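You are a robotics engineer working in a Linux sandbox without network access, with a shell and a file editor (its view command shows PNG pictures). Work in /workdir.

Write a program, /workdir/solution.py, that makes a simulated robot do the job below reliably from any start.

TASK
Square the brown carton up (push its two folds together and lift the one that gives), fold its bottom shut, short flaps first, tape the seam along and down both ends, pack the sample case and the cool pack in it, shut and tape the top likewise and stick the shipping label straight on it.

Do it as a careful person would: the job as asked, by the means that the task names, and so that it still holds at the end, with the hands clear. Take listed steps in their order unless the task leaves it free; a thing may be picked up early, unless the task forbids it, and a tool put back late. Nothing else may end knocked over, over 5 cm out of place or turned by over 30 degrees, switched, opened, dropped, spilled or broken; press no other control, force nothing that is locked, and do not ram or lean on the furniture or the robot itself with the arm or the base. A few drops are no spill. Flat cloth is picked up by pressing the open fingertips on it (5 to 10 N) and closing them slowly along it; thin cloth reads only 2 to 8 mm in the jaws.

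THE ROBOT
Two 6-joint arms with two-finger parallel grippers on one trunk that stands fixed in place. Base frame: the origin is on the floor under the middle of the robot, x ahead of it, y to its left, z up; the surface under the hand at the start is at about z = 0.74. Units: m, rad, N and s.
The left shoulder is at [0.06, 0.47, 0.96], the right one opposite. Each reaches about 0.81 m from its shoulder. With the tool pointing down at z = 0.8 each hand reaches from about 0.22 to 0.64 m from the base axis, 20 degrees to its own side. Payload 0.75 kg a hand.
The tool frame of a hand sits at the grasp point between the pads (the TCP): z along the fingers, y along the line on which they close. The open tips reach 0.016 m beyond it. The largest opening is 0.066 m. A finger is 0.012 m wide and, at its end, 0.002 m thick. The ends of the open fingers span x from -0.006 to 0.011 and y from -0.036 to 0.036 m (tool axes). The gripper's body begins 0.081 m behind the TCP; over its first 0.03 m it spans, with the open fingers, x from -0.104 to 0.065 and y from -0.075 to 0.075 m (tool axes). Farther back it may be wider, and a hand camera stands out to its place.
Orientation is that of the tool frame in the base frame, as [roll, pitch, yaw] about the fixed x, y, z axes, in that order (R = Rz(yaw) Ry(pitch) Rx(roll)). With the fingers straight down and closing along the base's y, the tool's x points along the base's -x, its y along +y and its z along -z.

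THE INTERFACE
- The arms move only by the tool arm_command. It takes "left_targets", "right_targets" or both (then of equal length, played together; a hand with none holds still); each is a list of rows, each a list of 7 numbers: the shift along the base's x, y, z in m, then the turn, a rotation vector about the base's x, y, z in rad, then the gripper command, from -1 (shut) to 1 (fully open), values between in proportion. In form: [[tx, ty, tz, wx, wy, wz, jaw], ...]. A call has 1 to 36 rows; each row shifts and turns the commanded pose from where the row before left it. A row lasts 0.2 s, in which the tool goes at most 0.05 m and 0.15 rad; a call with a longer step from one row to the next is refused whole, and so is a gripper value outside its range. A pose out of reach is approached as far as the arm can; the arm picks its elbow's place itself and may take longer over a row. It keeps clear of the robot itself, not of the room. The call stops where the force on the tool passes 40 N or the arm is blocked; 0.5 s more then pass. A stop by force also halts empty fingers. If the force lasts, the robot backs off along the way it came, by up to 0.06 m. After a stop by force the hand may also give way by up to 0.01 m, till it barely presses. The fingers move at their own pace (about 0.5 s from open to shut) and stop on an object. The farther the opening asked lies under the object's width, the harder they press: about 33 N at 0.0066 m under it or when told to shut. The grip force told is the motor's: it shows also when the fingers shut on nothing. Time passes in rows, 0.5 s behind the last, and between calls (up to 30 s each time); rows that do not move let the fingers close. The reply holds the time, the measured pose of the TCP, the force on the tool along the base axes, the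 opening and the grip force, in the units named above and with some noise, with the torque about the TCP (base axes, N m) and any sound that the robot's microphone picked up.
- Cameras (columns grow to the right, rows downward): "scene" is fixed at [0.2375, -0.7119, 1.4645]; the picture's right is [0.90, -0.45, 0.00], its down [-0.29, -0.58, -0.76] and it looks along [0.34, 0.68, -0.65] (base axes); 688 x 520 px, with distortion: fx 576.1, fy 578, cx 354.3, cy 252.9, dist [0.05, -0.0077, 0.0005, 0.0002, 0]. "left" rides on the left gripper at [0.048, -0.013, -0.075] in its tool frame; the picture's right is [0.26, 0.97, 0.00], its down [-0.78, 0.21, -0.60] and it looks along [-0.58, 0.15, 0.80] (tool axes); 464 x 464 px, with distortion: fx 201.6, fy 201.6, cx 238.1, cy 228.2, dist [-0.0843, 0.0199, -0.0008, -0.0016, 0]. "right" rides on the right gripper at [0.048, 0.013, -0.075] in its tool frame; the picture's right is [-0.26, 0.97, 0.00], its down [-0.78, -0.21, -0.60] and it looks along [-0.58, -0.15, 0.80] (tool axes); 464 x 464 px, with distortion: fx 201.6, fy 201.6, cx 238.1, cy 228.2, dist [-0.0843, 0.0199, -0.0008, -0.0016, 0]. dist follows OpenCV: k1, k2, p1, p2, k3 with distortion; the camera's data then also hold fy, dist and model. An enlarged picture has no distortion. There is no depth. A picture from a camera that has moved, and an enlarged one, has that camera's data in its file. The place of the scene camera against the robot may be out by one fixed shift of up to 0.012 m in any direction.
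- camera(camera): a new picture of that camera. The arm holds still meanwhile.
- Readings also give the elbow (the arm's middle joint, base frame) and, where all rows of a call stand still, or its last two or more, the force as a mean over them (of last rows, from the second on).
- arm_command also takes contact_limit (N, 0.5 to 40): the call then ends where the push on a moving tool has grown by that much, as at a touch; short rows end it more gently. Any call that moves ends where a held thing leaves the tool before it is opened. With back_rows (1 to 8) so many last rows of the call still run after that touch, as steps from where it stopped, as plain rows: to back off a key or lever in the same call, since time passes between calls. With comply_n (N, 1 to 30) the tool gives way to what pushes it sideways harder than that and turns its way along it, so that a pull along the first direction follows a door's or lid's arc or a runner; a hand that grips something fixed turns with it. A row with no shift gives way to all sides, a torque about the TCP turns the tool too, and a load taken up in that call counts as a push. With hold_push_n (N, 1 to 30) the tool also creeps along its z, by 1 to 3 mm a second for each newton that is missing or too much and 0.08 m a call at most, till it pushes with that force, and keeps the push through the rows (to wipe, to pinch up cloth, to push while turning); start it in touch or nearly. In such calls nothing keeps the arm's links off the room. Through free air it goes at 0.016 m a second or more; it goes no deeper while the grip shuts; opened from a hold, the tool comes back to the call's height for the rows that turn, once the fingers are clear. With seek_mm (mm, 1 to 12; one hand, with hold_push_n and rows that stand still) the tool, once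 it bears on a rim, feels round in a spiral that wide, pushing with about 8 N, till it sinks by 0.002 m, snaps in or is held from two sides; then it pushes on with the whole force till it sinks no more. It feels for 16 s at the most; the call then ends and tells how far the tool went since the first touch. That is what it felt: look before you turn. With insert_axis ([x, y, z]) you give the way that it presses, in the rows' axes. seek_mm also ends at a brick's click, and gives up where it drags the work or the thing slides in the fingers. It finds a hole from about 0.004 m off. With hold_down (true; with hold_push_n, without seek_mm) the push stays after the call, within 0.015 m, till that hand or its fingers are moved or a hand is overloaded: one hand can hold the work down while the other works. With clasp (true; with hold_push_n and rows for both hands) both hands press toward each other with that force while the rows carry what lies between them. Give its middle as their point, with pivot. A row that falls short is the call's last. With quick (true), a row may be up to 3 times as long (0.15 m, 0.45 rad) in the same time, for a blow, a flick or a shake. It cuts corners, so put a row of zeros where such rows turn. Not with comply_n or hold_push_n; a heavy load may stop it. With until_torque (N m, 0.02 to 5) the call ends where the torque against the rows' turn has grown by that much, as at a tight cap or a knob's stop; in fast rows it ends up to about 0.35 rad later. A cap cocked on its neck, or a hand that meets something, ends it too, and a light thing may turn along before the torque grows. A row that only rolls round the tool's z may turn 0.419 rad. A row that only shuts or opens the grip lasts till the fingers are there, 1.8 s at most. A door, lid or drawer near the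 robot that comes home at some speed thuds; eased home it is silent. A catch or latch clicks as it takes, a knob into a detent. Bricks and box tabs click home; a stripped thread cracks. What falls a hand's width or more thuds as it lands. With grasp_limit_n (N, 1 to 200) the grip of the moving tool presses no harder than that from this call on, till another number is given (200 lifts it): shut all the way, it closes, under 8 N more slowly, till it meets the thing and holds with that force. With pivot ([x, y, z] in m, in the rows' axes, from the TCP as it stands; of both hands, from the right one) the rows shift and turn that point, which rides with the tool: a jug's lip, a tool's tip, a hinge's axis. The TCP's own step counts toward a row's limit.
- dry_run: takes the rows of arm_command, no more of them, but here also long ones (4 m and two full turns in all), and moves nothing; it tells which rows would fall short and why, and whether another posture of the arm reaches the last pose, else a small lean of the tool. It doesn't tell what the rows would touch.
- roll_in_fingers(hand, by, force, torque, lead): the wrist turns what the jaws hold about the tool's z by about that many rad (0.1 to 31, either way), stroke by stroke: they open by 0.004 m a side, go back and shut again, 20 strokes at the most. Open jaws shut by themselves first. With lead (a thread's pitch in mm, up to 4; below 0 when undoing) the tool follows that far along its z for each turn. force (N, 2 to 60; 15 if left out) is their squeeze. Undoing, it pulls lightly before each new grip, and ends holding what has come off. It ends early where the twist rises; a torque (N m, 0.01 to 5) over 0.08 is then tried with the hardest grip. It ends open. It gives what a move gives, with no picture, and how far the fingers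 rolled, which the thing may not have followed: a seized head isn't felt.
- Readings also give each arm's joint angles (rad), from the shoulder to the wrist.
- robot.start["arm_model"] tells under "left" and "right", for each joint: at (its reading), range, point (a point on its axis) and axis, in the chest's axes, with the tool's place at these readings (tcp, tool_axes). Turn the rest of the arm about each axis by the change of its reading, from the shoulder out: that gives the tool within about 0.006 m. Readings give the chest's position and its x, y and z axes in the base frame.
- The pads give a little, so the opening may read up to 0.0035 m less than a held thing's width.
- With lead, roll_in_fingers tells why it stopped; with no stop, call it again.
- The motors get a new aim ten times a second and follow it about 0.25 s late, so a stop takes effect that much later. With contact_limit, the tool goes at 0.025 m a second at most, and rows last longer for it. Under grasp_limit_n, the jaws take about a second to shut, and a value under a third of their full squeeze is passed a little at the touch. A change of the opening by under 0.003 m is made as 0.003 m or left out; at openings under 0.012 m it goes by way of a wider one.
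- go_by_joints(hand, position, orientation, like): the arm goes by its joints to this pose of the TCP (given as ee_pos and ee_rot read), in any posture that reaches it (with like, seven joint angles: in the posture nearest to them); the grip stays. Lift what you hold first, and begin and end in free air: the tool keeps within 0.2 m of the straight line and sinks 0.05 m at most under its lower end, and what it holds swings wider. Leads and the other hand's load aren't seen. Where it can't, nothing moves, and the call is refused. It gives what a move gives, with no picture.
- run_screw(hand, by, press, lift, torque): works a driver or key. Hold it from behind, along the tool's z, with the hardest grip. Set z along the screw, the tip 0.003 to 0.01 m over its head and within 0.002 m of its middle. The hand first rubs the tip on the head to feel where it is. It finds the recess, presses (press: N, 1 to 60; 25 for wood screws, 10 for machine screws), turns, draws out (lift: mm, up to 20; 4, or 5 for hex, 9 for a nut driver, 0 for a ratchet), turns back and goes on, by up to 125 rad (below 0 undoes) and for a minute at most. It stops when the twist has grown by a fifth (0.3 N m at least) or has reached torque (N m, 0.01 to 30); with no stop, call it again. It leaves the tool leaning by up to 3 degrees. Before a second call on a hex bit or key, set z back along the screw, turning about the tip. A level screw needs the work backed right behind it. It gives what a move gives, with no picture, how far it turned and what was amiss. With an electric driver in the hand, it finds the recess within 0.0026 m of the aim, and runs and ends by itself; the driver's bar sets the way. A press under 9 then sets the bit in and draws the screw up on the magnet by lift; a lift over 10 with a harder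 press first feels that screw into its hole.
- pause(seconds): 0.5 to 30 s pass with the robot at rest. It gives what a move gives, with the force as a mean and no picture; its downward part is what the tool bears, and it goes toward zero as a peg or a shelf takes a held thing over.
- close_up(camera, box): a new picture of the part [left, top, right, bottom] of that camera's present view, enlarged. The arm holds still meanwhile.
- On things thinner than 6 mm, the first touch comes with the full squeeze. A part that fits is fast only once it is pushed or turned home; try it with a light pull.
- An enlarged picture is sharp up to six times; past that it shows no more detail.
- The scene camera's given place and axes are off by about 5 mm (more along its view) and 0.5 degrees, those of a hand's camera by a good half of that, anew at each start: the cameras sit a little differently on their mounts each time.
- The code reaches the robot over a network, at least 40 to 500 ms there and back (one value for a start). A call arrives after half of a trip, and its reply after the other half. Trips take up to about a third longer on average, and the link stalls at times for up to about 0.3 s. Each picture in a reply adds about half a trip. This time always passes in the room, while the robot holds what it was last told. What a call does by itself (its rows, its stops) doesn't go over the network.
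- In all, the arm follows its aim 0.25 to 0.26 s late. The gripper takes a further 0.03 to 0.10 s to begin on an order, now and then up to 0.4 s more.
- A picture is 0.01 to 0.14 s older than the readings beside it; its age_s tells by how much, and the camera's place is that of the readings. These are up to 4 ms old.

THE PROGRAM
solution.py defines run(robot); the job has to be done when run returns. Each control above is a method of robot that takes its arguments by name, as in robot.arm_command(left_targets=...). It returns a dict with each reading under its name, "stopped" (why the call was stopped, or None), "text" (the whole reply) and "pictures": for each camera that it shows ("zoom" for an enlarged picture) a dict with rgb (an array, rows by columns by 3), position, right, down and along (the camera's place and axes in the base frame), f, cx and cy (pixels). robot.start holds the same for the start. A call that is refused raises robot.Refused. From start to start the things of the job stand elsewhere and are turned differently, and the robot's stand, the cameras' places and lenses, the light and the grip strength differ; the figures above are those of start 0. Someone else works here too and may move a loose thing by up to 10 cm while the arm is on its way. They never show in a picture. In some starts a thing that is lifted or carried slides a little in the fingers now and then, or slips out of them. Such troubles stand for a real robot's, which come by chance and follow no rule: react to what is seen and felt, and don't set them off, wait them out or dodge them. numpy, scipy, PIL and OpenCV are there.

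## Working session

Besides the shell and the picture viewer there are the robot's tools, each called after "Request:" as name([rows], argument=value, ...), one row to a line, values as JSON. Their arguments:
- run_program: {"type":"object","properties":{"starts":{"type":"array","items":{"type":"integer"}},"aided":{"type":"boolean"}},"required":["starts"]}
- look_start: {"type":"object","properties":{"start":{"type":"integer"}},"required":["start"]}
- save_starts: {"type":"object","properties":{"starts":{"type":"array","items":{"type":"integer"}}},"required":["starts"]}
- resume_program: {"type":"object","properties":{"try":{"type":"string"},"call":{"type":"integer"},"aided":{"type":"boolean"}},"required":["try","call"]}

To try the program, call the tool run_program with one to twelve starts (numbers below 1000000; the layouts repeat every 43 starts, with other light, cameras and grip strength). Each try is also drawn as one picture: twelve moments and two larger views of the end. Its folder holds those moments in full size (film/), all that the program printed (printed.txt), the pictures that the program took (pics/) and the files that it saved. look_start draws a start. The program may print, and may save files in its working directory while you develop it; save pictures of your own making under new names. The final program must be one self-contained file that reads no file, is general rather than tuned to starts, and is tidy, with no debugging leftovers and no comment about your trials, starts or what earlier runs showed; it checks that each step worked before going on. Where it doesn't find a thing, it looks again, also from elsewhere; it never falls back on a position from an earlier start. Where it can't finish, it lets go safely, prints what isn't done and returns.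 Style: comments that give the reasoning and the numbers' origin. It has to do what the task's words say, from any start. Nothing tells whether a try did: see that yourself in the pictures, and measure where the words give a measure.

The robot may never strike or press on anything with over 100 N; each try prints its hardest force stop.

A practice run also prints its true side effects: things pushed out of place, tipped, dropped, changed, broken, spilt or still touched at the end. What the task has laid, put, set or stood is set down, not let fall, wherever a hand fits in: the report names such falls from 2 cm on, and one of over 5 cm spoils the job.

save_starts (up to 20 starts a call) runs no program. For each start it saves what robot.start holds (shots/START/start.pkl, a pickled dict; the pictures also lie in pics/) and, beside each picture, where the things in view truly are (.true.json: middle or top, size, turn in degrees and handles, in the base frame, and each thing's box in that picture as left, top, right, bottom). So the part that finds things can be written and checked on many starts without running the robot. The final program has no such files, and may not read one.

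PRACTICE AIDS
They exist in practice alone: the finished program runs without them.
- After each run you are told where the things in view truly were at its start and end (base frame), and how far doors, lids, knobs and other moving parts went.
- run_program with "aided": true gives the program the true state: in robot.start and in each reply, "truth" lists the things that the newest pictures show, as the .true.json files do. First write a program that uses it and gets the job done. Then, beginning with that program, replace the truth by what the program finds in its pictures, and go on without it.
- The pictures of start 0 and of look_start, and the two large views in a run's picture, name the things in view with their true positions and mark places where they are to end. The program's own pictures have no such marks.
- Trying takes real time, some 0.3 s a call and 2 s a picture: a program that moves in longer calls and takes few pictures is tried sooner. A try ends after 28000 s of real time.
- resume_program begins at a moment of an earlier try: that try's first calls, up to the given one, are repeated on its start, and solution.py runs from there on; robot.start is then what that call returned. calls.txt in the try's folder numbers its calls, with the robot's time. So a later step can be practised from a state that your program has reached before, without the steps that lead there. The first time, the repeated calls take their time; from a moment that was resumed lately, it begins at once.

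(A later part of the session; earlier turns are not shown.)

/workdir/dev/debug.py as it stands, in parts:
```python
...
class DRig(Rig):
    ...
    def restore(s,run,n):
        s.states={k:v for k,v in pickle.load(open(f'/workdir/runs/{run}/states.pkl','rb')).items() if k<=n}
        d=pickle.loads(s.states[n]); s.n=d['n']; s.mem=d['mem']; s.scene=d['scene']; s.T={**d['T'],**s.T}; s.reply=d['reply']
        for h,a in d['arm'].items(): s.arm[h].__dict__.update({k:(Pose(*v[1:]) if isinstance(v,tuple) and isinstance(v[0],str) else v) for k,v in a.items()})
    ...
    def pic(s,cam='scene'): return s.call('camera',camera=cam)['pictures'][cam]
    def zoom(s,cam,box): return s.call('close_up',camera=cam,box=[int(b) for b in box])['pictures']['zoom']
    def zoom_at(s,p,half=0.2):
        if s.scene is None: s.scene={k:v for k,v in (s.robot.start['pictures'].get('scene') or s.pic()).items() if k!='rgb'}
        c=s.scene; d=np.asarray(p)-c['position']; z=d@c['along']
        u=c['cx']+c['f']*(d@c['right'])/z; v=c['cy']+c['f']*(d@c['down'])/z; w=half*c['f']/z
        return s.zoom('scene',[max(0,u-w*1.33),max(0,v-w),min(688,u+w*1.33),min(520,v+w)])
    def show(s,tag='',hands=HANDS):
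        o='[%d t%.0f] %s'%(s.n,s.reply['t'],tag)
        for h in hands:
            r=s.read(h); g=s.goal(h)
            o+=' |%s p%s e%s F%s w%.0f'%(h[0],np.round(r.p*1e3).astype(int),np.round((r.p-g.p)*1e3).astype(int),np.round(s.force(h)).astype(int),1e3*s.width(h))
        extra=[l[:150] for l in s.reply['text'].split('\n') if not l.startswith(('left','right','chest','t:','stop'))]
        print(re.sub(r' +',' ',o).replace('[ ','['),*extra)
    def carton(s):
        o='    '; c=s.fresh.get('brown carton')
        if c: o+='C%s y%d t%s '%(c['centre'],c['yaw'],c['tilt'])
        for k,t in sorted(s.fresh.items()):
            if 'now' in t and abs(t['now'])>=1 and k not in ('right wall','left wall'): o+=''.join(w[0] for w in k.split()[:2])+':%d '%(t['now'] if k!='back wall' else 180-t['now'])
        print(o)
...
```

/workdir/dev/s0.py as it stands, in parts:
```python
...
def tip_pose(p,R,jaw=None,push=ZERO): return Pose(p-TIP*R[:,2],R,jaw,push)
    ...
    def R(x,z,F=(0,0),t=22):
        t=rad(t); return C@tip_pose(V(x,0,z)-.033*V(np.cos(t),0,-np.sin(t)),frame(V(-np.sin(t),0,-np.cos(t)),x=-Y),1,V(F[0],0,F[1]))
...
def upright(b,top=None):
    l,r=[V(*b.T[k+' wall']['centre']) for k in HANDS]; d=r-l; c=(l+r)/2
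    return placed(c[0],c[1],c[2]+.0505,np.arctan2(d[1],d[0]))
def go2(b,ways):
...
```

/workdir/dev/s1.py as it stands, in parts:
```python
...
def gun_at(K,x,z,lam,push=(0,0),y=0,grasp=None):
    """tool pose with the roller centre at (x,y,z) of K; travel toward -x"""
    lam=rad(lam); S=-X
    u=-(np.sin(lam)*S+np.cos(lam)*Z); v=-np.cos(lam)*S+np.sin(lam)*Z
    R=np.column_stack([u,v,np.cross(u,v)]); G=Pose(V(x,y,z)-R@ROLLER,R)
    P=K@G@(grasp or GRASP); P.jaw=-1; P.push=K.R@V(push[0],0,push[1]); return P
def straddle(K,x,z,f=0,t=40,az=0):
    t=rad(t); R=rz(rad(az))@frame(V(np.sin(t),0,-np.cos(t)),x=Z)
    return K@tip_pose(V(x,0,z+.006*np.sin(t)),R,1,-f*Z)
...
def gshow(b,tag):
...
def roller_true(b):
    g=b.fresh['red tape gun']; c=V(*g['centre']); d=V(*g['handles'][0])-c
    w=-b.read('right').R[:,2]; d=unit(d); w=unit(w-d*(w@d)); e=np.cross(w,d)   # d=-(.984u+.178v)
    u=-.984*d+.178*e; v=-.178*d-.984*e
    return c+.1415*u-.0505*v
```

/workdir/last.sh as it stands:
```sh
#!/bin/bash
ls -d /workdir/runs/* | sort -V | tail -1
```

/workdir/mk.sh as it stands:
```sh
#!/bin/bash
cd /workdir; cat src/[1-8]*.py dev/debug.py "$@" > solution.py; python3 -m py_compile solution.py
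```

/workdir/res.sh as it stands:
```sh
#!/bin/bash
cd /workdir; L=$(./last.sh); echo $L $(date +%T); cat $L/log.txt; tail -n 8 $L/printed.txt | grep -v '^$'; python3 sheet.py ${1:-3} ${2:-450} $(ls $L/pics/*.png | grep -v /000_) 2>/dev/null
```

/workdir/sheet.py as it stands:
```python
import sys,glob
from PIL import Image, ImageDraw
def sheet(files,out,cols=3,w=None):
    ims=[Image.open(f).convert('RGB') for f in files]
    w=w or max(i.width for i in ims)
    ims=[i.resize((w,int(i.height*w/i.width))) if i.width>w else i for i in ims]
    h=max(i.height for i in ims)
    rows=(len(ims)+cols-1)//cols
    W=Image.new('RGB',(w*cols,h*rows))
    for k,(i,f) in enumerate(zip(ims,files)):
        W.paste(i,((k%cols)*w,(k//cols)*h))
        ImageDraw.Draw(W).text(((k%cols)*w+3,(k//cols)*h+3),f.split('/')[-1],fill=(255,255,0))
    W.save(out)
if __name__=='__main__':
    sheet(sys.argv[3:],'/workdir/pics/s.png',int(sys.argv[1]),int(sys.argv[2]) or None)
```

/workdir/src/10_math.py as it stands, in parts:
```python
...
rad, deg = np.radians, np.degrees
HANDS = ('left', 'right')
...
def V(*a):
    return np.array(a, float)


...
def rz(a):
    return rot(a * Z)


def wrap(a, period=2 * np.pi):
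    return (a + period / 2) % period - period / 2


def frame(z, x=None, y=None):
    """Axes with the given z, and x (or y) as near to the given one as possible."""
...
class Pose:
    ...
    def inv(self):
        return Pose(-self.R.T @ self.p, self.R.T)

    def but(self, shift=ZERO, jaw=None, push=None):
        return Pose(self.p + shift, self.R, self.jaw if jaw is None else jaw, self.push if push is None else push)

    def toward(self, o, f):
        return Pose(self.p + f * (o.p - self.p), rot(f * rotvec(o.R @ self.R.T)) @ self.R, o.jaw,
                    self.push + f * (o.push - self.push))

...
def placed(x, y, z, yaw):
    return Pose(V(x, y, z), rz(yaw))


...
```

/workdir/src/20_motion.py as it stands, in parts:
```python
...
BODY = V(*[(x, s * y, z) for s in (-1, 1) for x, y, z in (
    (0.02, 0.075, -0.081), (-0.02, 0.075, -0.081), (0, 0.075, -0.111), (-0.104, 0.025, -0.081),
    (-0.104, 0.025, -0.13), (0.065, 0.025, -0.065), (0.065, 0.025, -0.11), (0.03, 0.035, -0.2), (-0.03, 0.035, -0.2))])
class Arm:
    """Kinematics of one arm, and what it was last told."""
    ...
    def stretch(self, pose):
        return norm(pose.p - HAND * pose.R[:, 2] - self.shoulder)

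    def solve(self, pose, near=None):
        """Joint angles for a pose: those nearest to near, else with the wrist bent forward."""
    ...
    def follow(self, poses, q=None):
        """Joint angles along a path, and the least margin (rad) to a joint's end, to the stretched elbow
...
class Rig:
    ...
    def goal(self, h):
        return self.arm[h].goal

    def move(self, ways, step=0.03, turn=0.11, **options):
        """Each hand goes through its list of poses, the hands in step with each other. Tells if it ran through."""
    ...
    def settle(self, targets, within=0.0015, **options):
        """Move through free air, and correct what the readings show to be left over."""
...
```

View /workdir/pics/s.png

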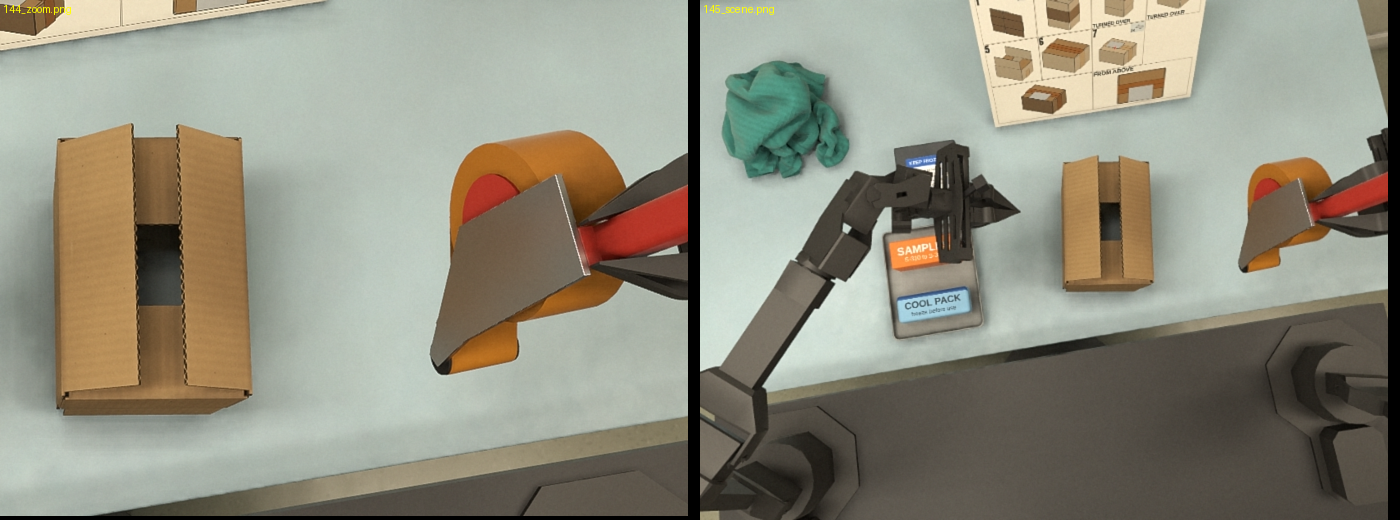

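```bash
cd /workdir
cat > dev/e24.py <<'E'
def main(b):
    b.restore('048_start24',98)
    K=upright(b); y=-.012
    G=lambda x,z,l=0,p=(0,0): gun_at(K,x,z,l,p,y=y)
    for z in (.05,.08,.11,.14,.17,.2,.24):
        b.move(dict(right=G(-.035,z)),step=.01); gshow(b,'up %.2f'%z)
        if z in (.08,.14,.24): b.zoom_at(K.p+.05*Z,.2)
    b.move(dict(right=G(-.035,.24).but(shift=-.1*Y)),step=.01); gshow(b,'aside')
    b.zoom_at(K.p+.05*Z,.2); b.zoom_at(K.p,.13); b.pic('right')
E
./mk.sh dev/s0.py dev/s1.py dev/e24.py
```

```text
(no output)
```

Request:
resume_program(try="048_start24", call=98, aided=true)

```text
start 24: the program ran to its end; ended at 300 s after 14 calls; force stops 0; side effects: shipper back bottom is still touched; shipper front bottom is still touched; tape gun is still touched; picture: runs/051_start24/film.png
truly, at the start (base frame, m): brown carton middle [0.367, -0.028, 0.742], turned -90.0 degrees; sample case middle [0.414, 0.22, 0.771], turned -90.0 degrees; brown carton inside top [0.322, -0.028, 0.816], turned -90.0 degrees; cool pack middle [0.31, 0.22, 0.761], turned -90.0 degrees; shipping label middle [0.536, 0.19, 0.815], turned -90.0 degrees; brown carton left wall middle [0.367, 0.005, 0.748], turned to 2.0 degrees (shut 90.0, open 0.0); brown carton left bottom flap middle [0.283, 0.005, 0.748], turned to 0.0 degrees (shut 90.0, open 0.0); brown carton front bottom flap middle [0.279, -0.028, 0.742], turned to 0.0 degrees (shut 90.0, open 0.0); brown carton back wall middle [0.367, -0.173, 0.751], turned to 178.0 degrees (shut 90.0, open 0.0); brown carton left top flap middle [0.451, 0.005, 0.748], turned to 0.0 degrees (shut 90.0, open 0.0); brown carton back bottom flap middle [0.279, -0.173, 0.751], turned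 to 0.0 degrees (shut 90.0, open 0.0); brown carton front top flap middle [0.455, -0.028, 0.742], turned to 0.0 degrees (shut 90.0, open 0.0); brown carton back top flap middle [0.455, -0.173, 0.751], turned to 0.0 degrees (shut 90.0, open 0.0); cold goods tray middle [0.362, 0.22, 0.748], turned -90.0 degrees; label feeder middle [0.562, 0.19, 0.777], turned -90.0 degrees; red tape gun middle [0.407, -0.4, 0.769], turned 0.0 degrees
truly, at the end (base frame, m): brown carton middle [0.38, -0.192, 0.864], turned -9.0 degrees; sample case middle [0.414, 0.22, 0.771], turned -90.0 degrees; brown carton inside top [0.391, -0.119, 0.908], turned -9.0 degrees; cool pack middle [0.31, 0.22, 0.761], turned -90.0 degrees; shipping label middle [0.536, 0.19, 0.815], turned -90.0 degrees; brown carton left bottom flap middle [0.322, -0.108, 0.911], turned to 90.0 degrees (shut 90.0, open 0.0); brown carton left wall middle [0.285, -0.102, 0.864], turned to 89.8 degrees (shut 90.0, open 0.0); red tape gun middle [0.403, -0.227, 1.292], turned 74.0 degrees; brown carton back bottom flap middle [0.397, -0.082, 0.914], turned to 90.3 degrees (shut 90.0, open 0.0); brown carton front bottom flap middle [0.385, -0.155, 0.914], turned to 90.3 degrees (shut 90.0, open 0.0); brown carton back wall middle [0.402, -0.045, 0.864], turned to 90.2 degrees (shut 90.0, open 0.0); brown carton left top flap middle [0.285, -0.102, 0.78], turned to -0.0 degrees (shut 90.0, open 0.0); brown carton right bottom flap middle [0.46, -0.129, 0.911], turned to 90.0 degrees (shut 90.0, open 0.0); brown carton front top flap middle [0.38, -0.193, 0.776], turned to -0.6 degrees (shut 90.0, open 0.0); brown carton right wall middle [0.497, -0.134, 0.864], turned to 89.8 degrees (shut 90.0, open 0.0); brown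 carton right top flap middle [0.497, -0.135, 0.78], turned to -0.0 degrees (shut 90.0, open 0.0)
truly, parts that move: brown carton left wall turns from 90 (shut) to 0 (open) degrees: 2 at the start, 2 to 89.8 on the way, 89.8 at the end; brown carton left bottom flap turns from 90 (shut) to 0 (open) degrees: 0 at the start, 0 to 90 on the way, 90 at the end; brown carton front bottom flap turns from 90 (shut) to 0 (open) degrees: 0 at the start, 0 to 90.3 on the way, 90.3 at the end; brown carton back wall turns from 90 (shut) to 0 (open) degrees: 178 at the start, 90.2 to 178 on the way, 90.2 at the end; brown carton left top flap turns from 90 (shut) to 0 (open) degrees: 0 at the start, 0 to 0 on the way, -0 at the end; brown carton back bottom flap turns from 90 (shut) to 0 (open) degrees: 0 at the start, 0 to 90.3 on the way, 90.3 at the end; brown carton front top flap turns from 90 (shut) to 0 (open) degrees: 0 at the start, -0.6 to 0 on the way, -0.6 at the end; brown carton back top flap turns from 90 (shut) to 0 (open) degrees: 0 at the start, 0 to 0 on the way, 0 at the end
```

```bash
cd /workdir; ./res.sh 3 500
```

```text
/workdir/runs/051_start24 08:44:48
[99 t289] up 0.05 |r p[387 -122 1150] e[-2 0 2] F[1 0 -7] w22
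     Tq[0.13, 0.11, 0.13] dR[-0.3 -0.1  0.1] roller[-36.   8.  48.] lam2 []    C[0.38, -0.192, 0.864] y-9 t90 bb:90 bw:89 fb:90 lb:90 rb:90 
[100 t290] up 0.08 |r p[387 -122 1179] e[-2 -1 1] F[0 -1 -7] w22
     Tq[0.15, 0.09, 0.15] dR[-0.2 -0.  -0.1] roller[-36.   8.  77.] lam2 []    C[0.38, -0.192, 0.864] y-9 t90 bb:90 bw:89 fb:90 lb:90 rb:90 
[102 t291] up 0.11 |r p[388 -122 1210] e[-1 0 2] F[2 1 -8] w22 heard: snap
     Tq[0.09, 0.13, 0.15] dR[-0.3 -0.  -0.1] roller[-35.   9. 107.] lam2 []    C[0.38, -0.192, 0.864] y-9 t90 bb:90 bw:89 fb:90 lb:90 rb:90 
[103 t292] up 0.14 |r p[388 -122 1240] e[-1 0 2] F[1 0 -7] w22
     Tq[0.09, 0.07, 0.15] dR[-0.2  0.1 -0.1] roller[-37.   6. 137.] lam1 []    C[0.38, -0.192, 0.864] y-9 t90 bb:90 bw:89 fb:90 lb:90 rb:90 
[105 t294] up 0.17 |r p[386 -123 1269] e[-2 -1 1] F[2 1 -8] w22
     Tq[0.08, 0.09, 0.11] dR[-0.3  0.1 -0. ] roller[-38.   6. 166.] lam1 []    C[0.38, -0.192, 0.864] y-9 t90 bb:90 bw:89 fb:90 lb:90 rb:90 
[106 t295] up 0.20 |r p[386 -123 1301] e[-3 -1 3] F[-5 -2 -8] w22
     Tq[0.1, 0.16, -0.18] dR[ 0.  -0.   0.1] roller[-37.   7. 197.] lam2 []    C[0.38, -0.192, 0.864] y-9 t90 bb:90 bw:89 fb:90 lb:90 rb:90 
[107 t296] up 0.24 |r p[389 -121 1337] e[0 1 -1] F[-5 -3 -8] w22
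     Tq[0.11, 0.09, -0.1] dR[-0.2  0.1  0.5] roller[-35.   7. 233.] lam1 []    C[0.38, -0.192, 0.864] y-9 t90 bb:90 bw:89 fb:90 lb:90 rb:90 
[109 t299] aside |r p[388 -223 1341] e[-1 -1 3] F[5 2 -1] w22
     Tq[-0.05, 0.07, -0.15] dR[-0.2 -0.1 -0.2] roller[-20. -94. 237.] lam1 []    C[0.38, -0.192, 0.864] y-9 t90 bb:90 bw:89 fb:90 lb:90 rb:90 
```

View /workdir/pics/s.png

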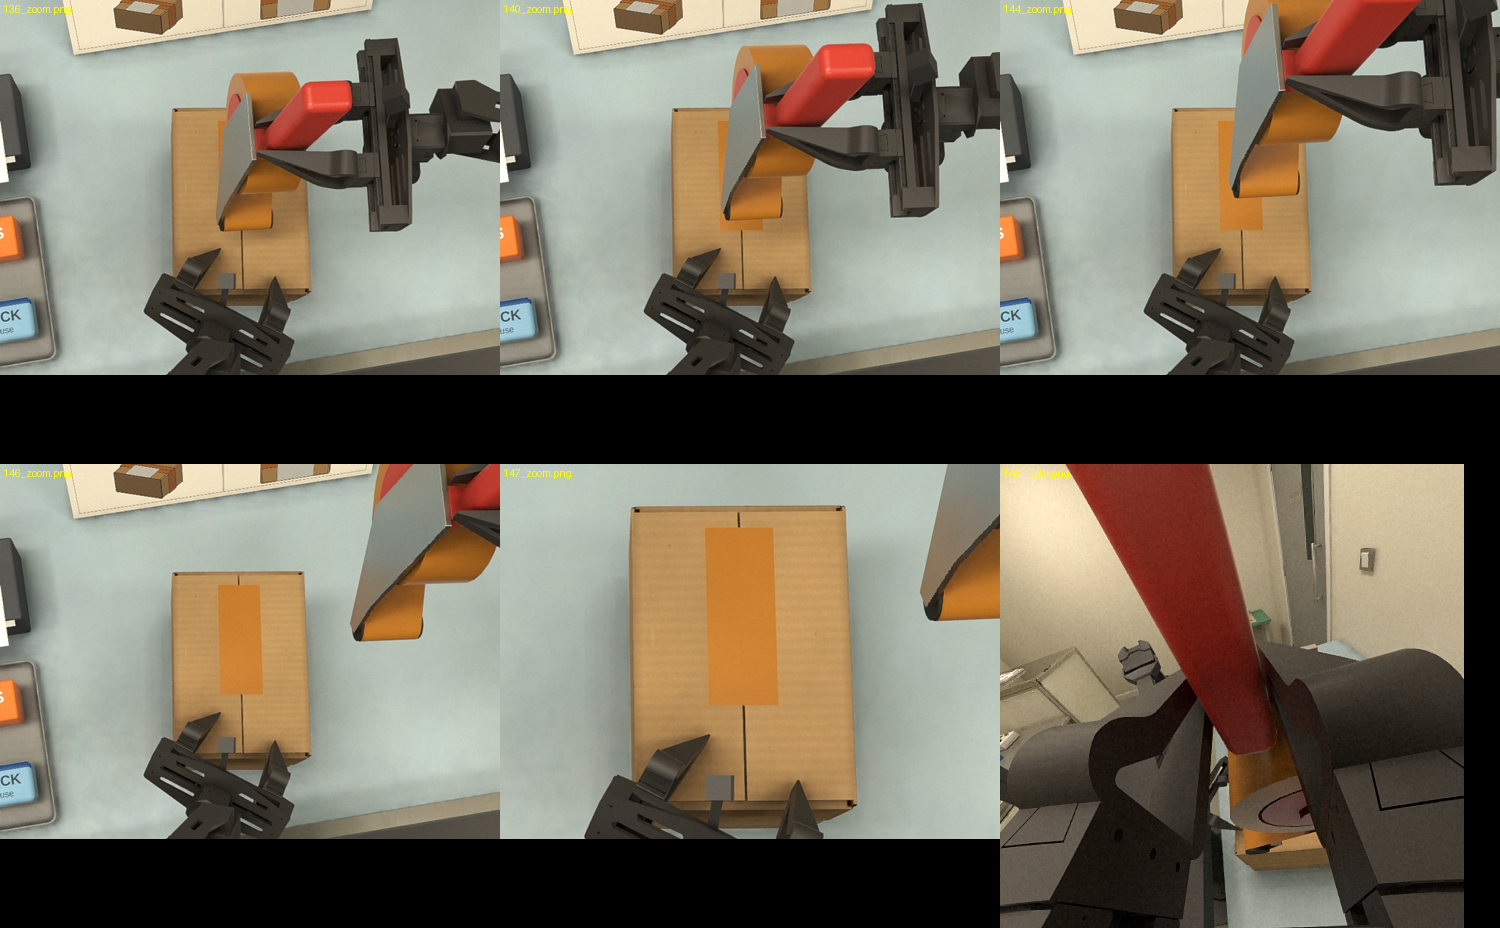

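```bash
cd /workdir
cat >> dev/s1.py <<'E'
def side_hold(K,x,z,f=0,t=48,y=.03,az=-75):
    t=rad(t); return K@tip_pose(V(x,y,z+.006*np.sin(t)),rz(rad(az))@frame(V(np.sin(t),0,-np.cos(t)),x=-Z),-1,-f*Z)
E
cat > dev/e25.py <<'E'
def main(b):
    b.restore('046_start24',94)
    K=upright(b); y=-.008
    G=lambda x,z,l,p=(0,0): gun_at(K,x,z,l,p,y=y*min(1,(.13-x)/.05))
    for z in (0,.005,.009,.012,.015,.018):
        b.move(dict(right=G(.121,z,-5,(-6,0))),step=.003); gshow(b,'z %.3f'%z)
        if (K.inv()@roller_true(b))[0]<.112: break
    b.zoom('right',[190,330,320,460])
    b.move(dict(right=[G(.105,z,-5,(-3,-4)),G(.085,.014,-3,(0,-6))]),step=.004); gshow(b,'on')
    b.zoom('right',[190,330,320,460])
    b.move(dict(right=G(-.035,.014,0,(0,-6))),step=.008); gshow(b,'top')
    S=lambda x,z,f=0: straddle(K,x,z,f,az=-28,t=48)
    b.move(dict(left=[S(-.078,.002),S(-.085,.03),S(-.085,.08).but(shift=K.R@V(0,.14,0),jaw=-1)]))
    b.move(dict(right=[G(-.07,.014,25,(0,-6)),G(-.095,.014,45,(0,-6))]),step=.008,turn=.06); gshow(b,'edge')
    go2(b,dict(left=[side_hold(K,.02,.08,y=.12),side_hold(K,.02,.03),side_hold(K,.02,0)]))
    b.settle(dict(left=side_hold(K,.02,.02)))
    b.move(dict(left=[side_hold(K,.02,.002),side_hold(K,.02,.002,16)]),step=.005); b.show('left holds'); b.carton()
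    b.zoom_at(K.p,.18)
    for a in (10,30,50,70,90):
        n=V(-np.sin(rad(a)),np.cos(rad(a))); c=V(-.1088,.0018)+.012*n
        b.move(dict(right=G(*c,47,-6*n)),step=.004); gshow(b,'round %d'%a)
    b.move(dict(right=G(-.121,-.055,47,(6,0))),step=.005); gshow(b,'down')
    b.zoom('right',[190,330,320,460]); b.zoom_at(K.p,.18)
    for l in (40,33,26,19):
        b.move(dict(right=G(-.121,-.055,l,(3,0))),turn=.05); gshow(b,'lean %d'%l)
    b.zoom('right',[190,330,320,460])
    for z in (-.03,0,.03,.06,.1):
        b.move(dict(right=G(-.145,z,19)),step=.01); gshow(b,'off')
    b.move(dict(right=G(-.145,.1,19).but(shift=-.15*Y),left=side_hold(K,.02,.08,y=.15))); b.zoom_at(K.p,.16)
E
./mk.sh dev/s0.py dev/s1.py dev/e25.py
```

```text
(no output)
```

Request:
resume_program(try="046_start24", call=94, aided=true)

```text
start 24: the program ran to its end; ended at 334 s after 37 calls; force stops 0; side effects: tape gun is still touched; tape gun does not stay where it was left; picture: runs/052_start24/film.png
truly, at the start (base frame, m): brown carton middle [0.367, -0.028, 0.742], turned -90.0 degrees; sample case middle [0.414, 0.22, 0.771], turned -90.0 degrees; brown carton inside top [0.322, -0.028, 0.816], turned -90.0 degrees; cool pack middle [0.31, 0.22, 0.761], turned -90.0 degrees; shipping label middle [0.536, 0.19, 0.815], turned -90.0 degrees; brown carton left wall middle [0.367, 0.005, 0.748], turned to 2.0 degrees (shut 90.0, open 0.0); brown carton left bottom flap middle [0.283, 0.005, 0.748], turned to 0.0 degrees (shut 90.0, open 0.0); brown carton front bottom flap middle [0.279, -0.028, 0.742], turned to 0.0 degrees (shut 90.0, open 0.0); brown carton back wall middle [0.367, -0.173, 0.751], turned to 178.0 degrees (shut 90.0, open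 0.0); brown carton left top flap middle [0.451, 0.005, 0.748], turned to 0.0 degrees (shut 90.0, open 0.0); brown carton back bottom flap middle [0.279, -0.173, 0.751], turned to 0.0 degrees (shut 90.0, open 0.0); brown carton front top flap middle [0.455, -0.028, 0.742], turned to 0.0 degrees (shut 90.0, open 0.0); brown carton back top flap middle [0.455, -0.173, 0.751], turned to 0.0 degrees (shut 90.0, open 0.0); cold goods tray middle [0.362, 0.22, 0.748], turned -90.0 degrees; label feeder middle [0.562, 0.19, 0.777], turned -90.0 degrees; red tape gun middle [0.407, -0.4, 0.769], turned 0.0 degrees
truly, at the end (base frame, m): brown carton middle [0.38, -0.195, 0.864], turned -8.0 degrees; sample case middle [0.414, 0.22, 0.771], turned -90.0 degrees; brown carton inside top [0.391, -0.122, 0.909], turned -8.0 degrees; cool pack middle [0.31, 0.22, 0.761], turned -90.0 degrees; shipping label middle [0.536, 0.19, 0.815], turned -90.0 degrees; red tape gun middle [0.245, -0.255, 1.166], turned -15.0 degrees; brown carton back bottom flap middle [0.397, -0.085, 0.914], turned to 90.3 degrees (shut 90.0, open 0.0); brown carton back wall middle [0.403, -0.048, 0.864], turned to 90.2 degrees (shut 90.0, open 0.0); brown carton right bottom flap middle [0.461, -0.132, 0.911], turned to 90.0 degrees (shut 90.0, open 0.0); brown carton left bottom flap middle [0.322, -0.111, 0.911], turned to 90.0 degrees (shut 90.0, open 0.0); brown carton front bottom flap middle [0.386, -0.159, 0.914], turned to 90.2 degrees (shut 90.0, open 0.0); brown carton right wall middle [0.497, -0.137, 0.864], turned to 89.8 degrees (shut 90.0, open 0.0); brown carton back top flap middle [0.402, -0.049, 0.776], turned to 1.3 degrees (shut 90.0, open 0.0); brown carton left wall middle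 [0.286, -0.106, 0.864], turned to 89.8 degrees (shut 90.0, open 0.0); brown carton right top flap middle [0.497, -0.138, 0.78], turned to -0.0 degrees (shut 90.0, open 0.0); label feeder middle [0.562, 0.19, 0.777], turned -90.0 degrees
truly, parts that move: brown carton left wall turns from 90 (shut) to 0 (open) degrees: 2 at the start, 2 to 89.8 on the way, 89.8 at the end; brown carton left bottom flap turns from 90 (shut) to 0 (open) degrees: 0 at the start, 0 to 90.3 on the way, 90 at the end; brown carton front bottom flap turns from 90 (shut) to 0 (open) degrees: 0 at the start, 0 to 90.4 on the way, 90.2 at the end; brown carton back wall turns from 90 (shut) to 0 (open) degrees: 178 at the start, 90.2 to 178 on the way, 90.2 at the end; brown carton left top flap turns from 90 (shut) to 0 (open) degrees: 0 at the start, 0 to 0 on the way, -0 at the end; brown carton back bottom flap turns from 90 (shut) to 0 (open) degrees: 0 at the start, 0 to 90.3 on the way, 90.3 at the end; brown carton front top flap turns from 90 (shut) to 0 (open) degrees: 0 at the start, 0 to 0 on the way, 0 at the end; brown carton back top flap turns from 90 (shut) to 0 (open) degrees: 0 at the start, 0 to 1.3 on the way, 1.3 at the end
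```

```bash
cd /workdir; ./res.sh 4 400
```

```text
/workdir/runs/052_start24 08:47:14
[95 t279] z 0.000 |r p[557 -133 1094] e[-4 4 -1] F[4 -1 -7] w22
     Tq[-0.06, -0.6, -0.05] dR[-0.1  0.9  0.8] roller[122.  22.  -7.] lam-2 []    C[0.38, -0.192, 0.864] y-9 t90 bb:90 bw:89 fb:90 lb:90 rb:90 
[96 t280] z 0.005 |r p[557 -133 1099] e[-3 4 0] F[5 -1 -6] w22
     Tq[0.02, -0.56, -0.06] dR[0.2 1.3 0.9] roller[121.  25.  -2.] lam-2 []    C[0.38, -0.192, 0.864] y-9 t90 bb:90 bw:89 fb:90 lb:90 rb:90 
[97 t281] z 0.009 |r p[555 -130 1106] e[-5 7 3] F[4 0 -6] w22
     Tq[-0.06, -0.34, 0.07] dR[0.6 2.1 1.2] roller[115.  25.   6.] lam-3 []    C[0.38, -0.192, 0.864] y-9 t90 bb:90 bw:89 fb:90 lb:90 rb:90 
[98 t282] z 0.012 |r p[553 -128 1109] e[-8 9 3] F[3 -1 -6] w22
     Tq[0.03, -0.34, 0.12] dR[0.6 2.7 1.5] roller[113.  28.   9.] lam-3 []    C[0.38, -0.192, 0.864] y-9 t90 bb:90 bw:89 fb:90 lb:90 rb:90 
[99 t283] z 0.015 |r p[552 -127 1111] e[-8 10 2] F[4 0 -6] w22
     Tq[0.02, -0.24, 0.15] dR[0.7 3.2 1.7] roller[110.  28.  12.] lam-4 []    C[0.38, -0.192, 0.864] y-9 t90 bb:90 bw:89 fb:90 lb:90 rb:90 
[101 t286] on |r p[516 -135 1114] e[-2 1 4] F[7 1 6] w22 heard: snap, rip
     Tq[0.15, 0.36, 0.11] dR[0.3 1.  0. ] roller[77. 18. 15.] lam-3 []    C[0.38, -0.194, 0.864] y-9 t90 bb:90 bw:89 fb:90 lb:90 rb:90 
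[103 t290] top |r p[391 -121 1116] e[2 -3 4] F[6 1 4] w22 heard: rip, rip, rip
     Tq[0.0, 0.15, 0.14] dR[-0.3 -0.4 -0.2] roller[-34.  12.  15.] lam1 []    C[0.379, -0.194, 0.864] y-9 t90 bb:90 bw:89 fb:90 lb:90 rb:90 
[105 t299] edge |r p[193 -90 1080] e[1 -2 -2] F[2 3 0] w22 heard: rip, rip, rip, rip
     Tq[0.06, -0.46, 0.18] dR[-0.9  0.4 -0.5] roller[-94.  13.  14.] lam46 []    C[0.379, -0.194, 0.864] y-9 t90 bb:90 bw:89 fb:90 lb:90 rb:90 
left margin 0.51 [ 0.73  0.42  1.37  0.75  0.81 -1.11] [ 0.87  0.7   1.17  0.73  0.66 -1.04]
[110 t312] left holds |l p[416 -78 930] e[2 2 -1] F[3 -4 24] w0 |r p[192 -90 1080] e[0 -2 -2] F[2 0 1] w22
    C[0.379, -0.194, 0.864] y-9 t90 bb:90 bw:89 fb:90 lb:90 rb:90 
[112 t314] round 10 |r p[177 -87 1074] e[5 -2 -4] F[3 5 0] w22
     Tq[-0.06, -0.38, 0.1] dR[-1.2 -0.2 -0.6] roller[-104.   11.   14.] lam49 []    C[0.379, -0.194, 0.864] y-9 t90 bb:90 bw:89 fb:90 lb:90 rb:90 
[113 t315] round 30 |r p[172 -86 1072] e[4 -2 -4] F[0 4 -2] w22
     Tq[-0.01, 0.24, 0.04] dR[-0.9  2.2 -0.9] roller[-115.    9.    7.] lam46 []    C[0.379, -0.194, 0.864] y-9 t90 bb:90 bw:89 fb:90 lb:90 rb:90 
[114 t316] round 50 |r p[171 -87 1072] e[7 -3 -1] F[-1 1 0] w22
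     Tq[-0.06, 0.41, 0.0] dR[-0.7  1.  -1.6] roller[-112.    9.    9.] lam47 []    C[0.379, -0.194, 0.864] y-9 t90 bb:90 bw:89 fb:90 lb:90 rb:90 
[115 t317] round 70 |r p[170 -86 1071] e[8 -3 1] F[-2 1 1] w22
     Tq[-0.1, 0.51, -0.09] dR[-0.6  0.  -1.4] roller[-113.   10.    8.] lam47 []    C[0.379, -0.194, 0.864] y-9 t90 bb:90 bw:89 fb:90 lb:90 rb:90 
[116 t318] round 90 |r p[168 -86 1069] e[6 -2 3] F[-3 1 1] w22
     Tq[0.02, 0.52, 0.01] dR[ 0.  -1.6 -1.2] roller[-111.    9.    9.] lam49 []    C[0.379, -0.194, 0.864] y-9 t90 bb:90 bw:89 fb:90 lb:90 rb:90 
[117 t321] down |r p[143 -75 1040] e[-18 9 31] F[-15 1 23] w22
     Tq[-0.92, -0.9, -0.47] dR[  3.2 -12.2   3.2] roller[-112.   10.    9.] lam61 []    C[0.38, -0.193, 0.864] y-9 t90 bb:90 bw:89 fb:90 lb:90 rb:90 
[120 t322] lean 40 |r p[158 -76 1056] e[-22 10 34] F[-14 1 16] w22
     Tq[-0.56, -0.99, -0.41] dR[  3.7 -12.4   3.5] roller[-113.   10.    7.] lam54 []    C[0.38, -0.191, 0.864] y-9 t90 bb:90 bw:89 fb:90 lb:90 rb:90 
[121 t324] lean 33 |r p[177 -80 1072] e[-24 10 40] F[-12 3 18] w22
     Tq[-0.09, -0.81, -0.06] dR[  4.7 -11.7   3.7] roller[-113.   11.    7.] lam46 []    C[0.381, -0.189, 0.864] y-9 t90 bb:90 bw:89 fb:90 lb:90 rb:90 
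[122 t325] lean 26 |r p[214 -89 1062] e[-8 4 23] F[-10 -2 8] w22 heard: rip, snap
     Tq[-0.07, 0.32, -0.41] dR[ 2.6 -3.7  1.1] roller[-124.   -8.  -26.] lam29 []    C[0.381, -0.189, 0.864] y-9 t90 bb:90 bw:89 fb:90 lb:90 rb:90 
[123 t326] lean 19 |r p[234 -90 1072] e[-9 6 28] F[-11 -3 18] w22
     Tq[-0.36, 0.43, -0.62] dR[ 3.3 -3.3  1.8] roller[-127.   -8.  -24.] lam21 []    C[0.382, -0.186, 0.864] y-9 t90 bb:90 bw:89 fb:90 lb:90 rb:90 
[125 t327] off |r p[221 -93 1074] e[2 -1 5] F[5 4 -6] w22
     Tq[0.12, 0.09, 0.1] dR[ 0.  -0.  -0.1] roller[-148.  -11.  -24.] lam19 []    C[0.381, -0.19, 0.864] y-9 t90 bb:90 bw:89 fb:90 lb:90 rb:90 
[126 t329] off |r p[218 -93 1099] e[-2 -1 0] F[1 1 -9] w22
     Tq[0.18, 0.19, 0.04] dR[-0.4  0.2  0.4] roller[-151.  -13.    1.] lam19 []    C[0.381, -0.19, 0.864] y-9 t90 bb:90 bw:89 fb:90 lb:90 rb:90 
[127 t330] off |r p[220 -93 1130] e[0 -1 1] F[2 0 -9] w22
     Tq[0.21, 0.14, 0.09] dR[-0.3  0.2  0.1] roller[-150.  -14.   31.] lam19 []    C[0.381, -0.19, 0.864] y-9 t90 bb:90 bw:89 fb:90 lb:90 rb:90 
[128 t331] off |r p[219 -93 1160] e[0 -1 1] F[2 1 -8] w22
     Tq[0.15, 0.16, 0.11] dR[-0.2  0.  -0. ] roller[-150.  -14.   61.] lam19 []    C[0.381, -0.19, 0.864] y-9 t90 bb:90 bw:89 fb:90 lb:90 rb:90 
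[129 t332] off |r p[219 -93 1200] e[-1 -1 1] F[0 0 -8] w22
     Tq[0.16, 0.19, 0.16] dR[-0.1  0.   0.1] roller[-151.  -14.  101.] lam19 []    C[0.381, -0.19, 0.864] y-9 t90 bb:90 bw:89 fb:90 lb:90 rb:90 
```

View /workdir/pics/s.png

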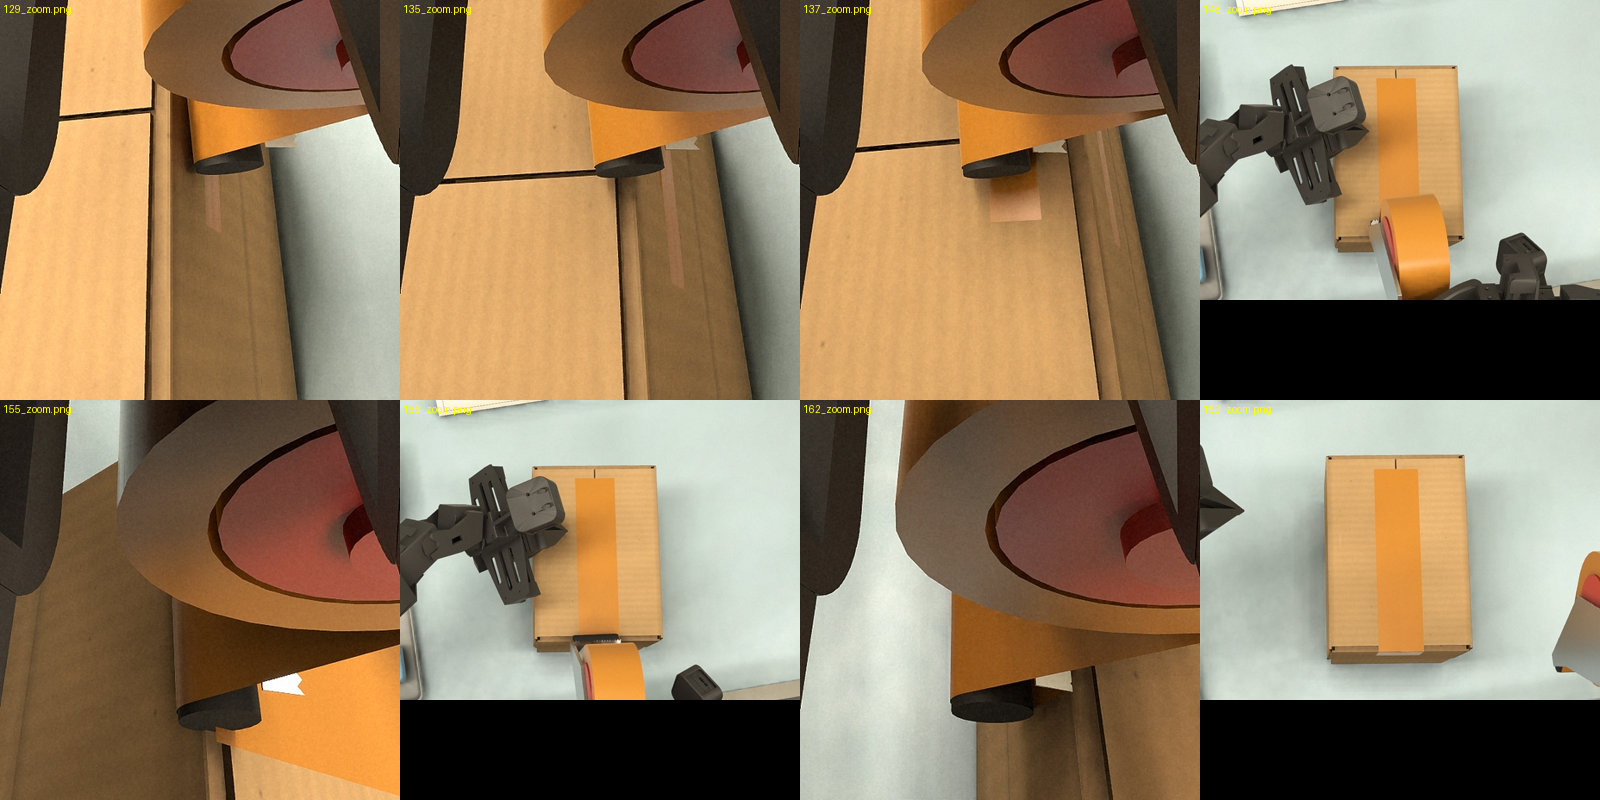

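```bash
cd /workdir
cat > dev/t6.py <<'E'
R=Arm('right'); Lf=Arm('left')
def best(a,w):
    c=[]
    for flip in (0,1):
        q0=a.solve(w[0])
        if flip: q0=wrap(q0*V(1,1,1,1,-1,1)+V(0,0,0,np.pi,0,np.pi))
        qs,m=a.follow(w,q0); c.append(m)
    return max(c)
def dense(w): return [a.toward(b,f) for a,b in zip(w,w[1:]) for f in (0,.25,.5,.75)]+[w[-1]]
for top in (.915,.848):
  for cx,cy in ((.385,-.125),(.4,-.125),(.42,-.125),(.42,-.1),(.44,-.11)):
    for psi in (-5,-15,-25):
        K=placed(cx,cy,top,rad(psi)); o=''
        for lf in (-20,-35):
            w=dense([gun_at(K,*a) for a in ((.15,.03,lf),(.14,-.05,lf),(.095,-.05,lf),(.09,.014,lf),(.05,.014,0))])
            o+=' far%d: s%.3f m%.2f'%(lf,max(R.stretch(p) for p in w),best(R,w))
        for ln in (47,57):
            w=dense([gun_at(K,*a) for a in ((.1,.014,-20),(.05,.014,0),(-.05,.014,0),(-.125,.014,ln),(-.125,-.055,ln),(-.1,-.055,ln),(-.121,-.055,28))])
            pts=np.vstack([p@BODY for p in w]); z=pts[pts[:,0]<.19][:,2].min()
            o+=' near%d: m%.2f z%.3f'%(ln,best(R,w),z)
        w=[straddle(K,-.078,z,t=48,az=-28-psi) for z in (.1,0)]; o+=' str s%.3f m%.2f'%(Lf.stretch(w[1]),best(Lf,w))
        w=[side_hold(K,.02,z,az=-80-psi) for z in (.1,0)]; o+=' side s%.3f'%(Lf.stretch(w[1]))
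        print(top,cx,cy,psi,o)
E
cat src/[1-8]*.py dev/s0.py dev/s1.py dev/t6.py > /tmp/t.py; python3 /tmp/t.py
cat > dev/e26.py <<'E'
def main(b):
    b.move({h:[b.goal(h).but(jaw=-1)]*6 for h in HANDS}); print(b.reply['left_gripper_force'],b.reply['right_gripper_force'])
E
./mk.sh dev/e26.py
```

```text
0.915 0.385 -0.125 -5  far-20: s0.586 m0.26 far-35: s0.615 m-0.25 near47: m0.27 z0.941 near57: m0.11 z0.910 str s0.534 m0.51 side s0.529
0.915 0.385 -0.125 -15  far-20: s0.540 m0.52 far-35: s0.567 m0.35 near47: m-0.17 z0.920 near57: m-0.32 z0.910 str s0.522 m0.57 side s0.535
0.915 0.385 -0.125 -25  far-20: s0.492 m0.67 far-35: s0.516 m0.52 near47: m-0.59 z0.920 near57: m-0.66 z0.910 str s0.510 m0.61 side s0.542
0.915 0.4 -0.125 -5  far-20: s0.600 m0.03 far-35: s0.629 m-0.25 near47: m0.35 z0.941 near57: m0.19 z0.914 str s0.537 m0.48 side s0.539
0.915 0.4 -0.125 -15  far-20: s0.555 m0.47 far-35: s0.582 m0.29 near47: m-0.08 z0.941 near57: m-0.23 z0.910 str s0.525 m0.56 side s0.545
0.915 0.4 -0.125 -25  far-20: s0.507 m0.63 far-35: s0.531 m0.48 near47: m-0.52 z0.920 near57: m-0.59 z0.910 str s0.514 m0.60 side s0.551
0.915 0.42 -0.125 -5  far-20: s0.619 m-0.25 far-35: s0.649 m-0.25 near47: m0.42 z0.941 near57: m0.30 z0.914 str s0.542 m0.44 side s0.551
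0.915 0.42 -0.125 -15  far-20: s0.574 m0.39 far-35: s0.601 m-0.00 near47: m0.02 z0.941 near57: m-0.11 z0.914 str s0.530 m0.54 side s0.557
0.915 0.42 -0.125 -25  far-20: s0.526 m0.57 far-35: s0.550 m0.41 near47: m-0.41 z0.941 near57: m-0.50 z0.914 str s0.519 m0.58 side s0.563
0.915 0.42 -0.1 -5  far-20: s0.625 m-0.25 far-35: s0.654 m-0.25 near47: m0.38 z0.941 near57: m0.25 z0.914 str s0.518 m0.59 side s0.533
0.915 0.42 -0.1 -15  far-20: s0.578 m0.35 far-35: s0.605 m-0.16 near47: m-0.02 z0.941 near57: m-0.14 z0.914 str s0.506 m0.60 side s0.539
0.915 0.42 -0.1 -25  far-20: s0.529 m0.55 far-35: s0.553 m0.40 near47: m-0.45 z0.941 near57: m-0.53 z0.914 str s0.496 m0.57 side s0.545
0.915 0.44 -0.11 -5  far-20: s0.641 m-0.25 far-35: s0.671 m-0.25 near47: m0.18 z0.941 near57: m0.18 z0.914 str s0.533 m0.52 side s0.553
0.915 0.44 -0.11 -15  far-20: s0.595 m0.12 far-35: s0.623 m-0.25 near47: m0.09 z0.941 near57: m-0.03 z0.914 str s0.522 m0.57 side s0.560
0.915 0.44 -0.11 -25  far-20: s0.547 m0.50 far-35: s0.571 m0.33 near47: m-0.33 z0.941 near57: m-0.43 z0.914 str s0.511 m0.57 side s0.566
0.848 0.385 -0.125 -5  far-20: s0.573 m0.24 far-35: s0.606 m-0.25 near47: m0.22 z0.874 near57: m0.09 z0.843 str s0.525 m0.43 side s0.520
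0.848 0.385 -0.125 -15  far-20: s0.526 m0.40 far-35: s0.557 m0.23 near47: m-0.15 z0.853 near57: m-0.27 z0.843 str s0.512 m0.47 side s0.527
0.848 0.385 -0.125 -25  far-20: s0.477 m0.54 far-35: s0.505 m0.39 near47: m-0.49 z0.853 near57: m-0.57 z0.843 str s0.501 m0.51 side s0.533
0.848 0.4 -0.125 -5  far-20: s0.587 m0.17 far-35: s0.621 m-0.25 near47: m0.30 z0.874 near57: m0.17 z0.847 str s0.528 m0.42 side s0.530
0.848 0.4 -0.125 -15  far-20: s0.541 m0.36 far-35: s0.572 m0.17 near47: m-0.08 z0.874 near57: m-0.20 z0.843 str s0.516 m0.46 side s0.536
0.848 0.4 -0.125 -25  far-20: s0.491 m0.50 far-35: s0.520 m0.35 near47: m-0.43 z0.853 near57: m-0.51 z0.843 str s0.505 m0.50 side s0.542
0.848 0.42 -0.125 -5  far-20: s0.607 m-0.25 far-35: s0.640 m-0.25 near47: m0.36 z0.874 near57: m0.27 z0.847 str s0.533 m0.40 side s0.543
0.848 0.42 -0.125 -15  far-20: s0.560 m0.29 far-35: s0.592 m0.07 near47: m0.01 z0.874 near57: m-0.10 z0.847 str s0.521 m0.45 side s0.549
0.848 0.42 -0.125 -25  far-20: s0.511 m0.45 far-35: s0.540 m0.29 near47: m-0.34 z0.874 near57: m-0.43 z0.847 str s0.510 m0.48 side s0.555
0.848 0.42 -0.1 -5  far-20: s0.613 m-0.25 far-35: s0.646 m-0.25 near47: m0.33 z0.874 near57: m0.22 z0.847 str s0.509 m0.48 side s0.524
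0.848 0.42 -0.1 -15  far-20: s0.565 m0.27 far-35: s0.596 m0.05 near47: m-0.03 z0.874 near57: m-0.13 z0.847 str s0.497 m0.50 side s0.530
0.848 0.42 -0.1 -25  far-20: s0.515 m0.43 far-35: s0.543 m0.28 near47: m-0.37 z0.874 near57: m-0.45 z0.847 str s0.486 m0.48 side s0.536
0.848 0.44 -0.11 -5  far-20: s0.629 m-0.25 far-35: s0.663 m-0.25 near47: m0.24 z0.874 near57: m0.24 z0.847 str s0.524 m0.43 side s0.545
0.848 0.44 -0.11 -15  far-20: s0.583 m0.19 far-35: s0.614 m-0.25 near47: m0.06 z0.874 near57: m-0.04 z0.847 str s0.513 m0.47 side s0.551
0.848 0.44 -0.11 -25  far-20: s0.533 m0.38 far-35: s0.561 m0.21 near47: m-0.28 z0.874 near57: m-0.37 z0.847 str s0.502 m0.48 side s0.557
```

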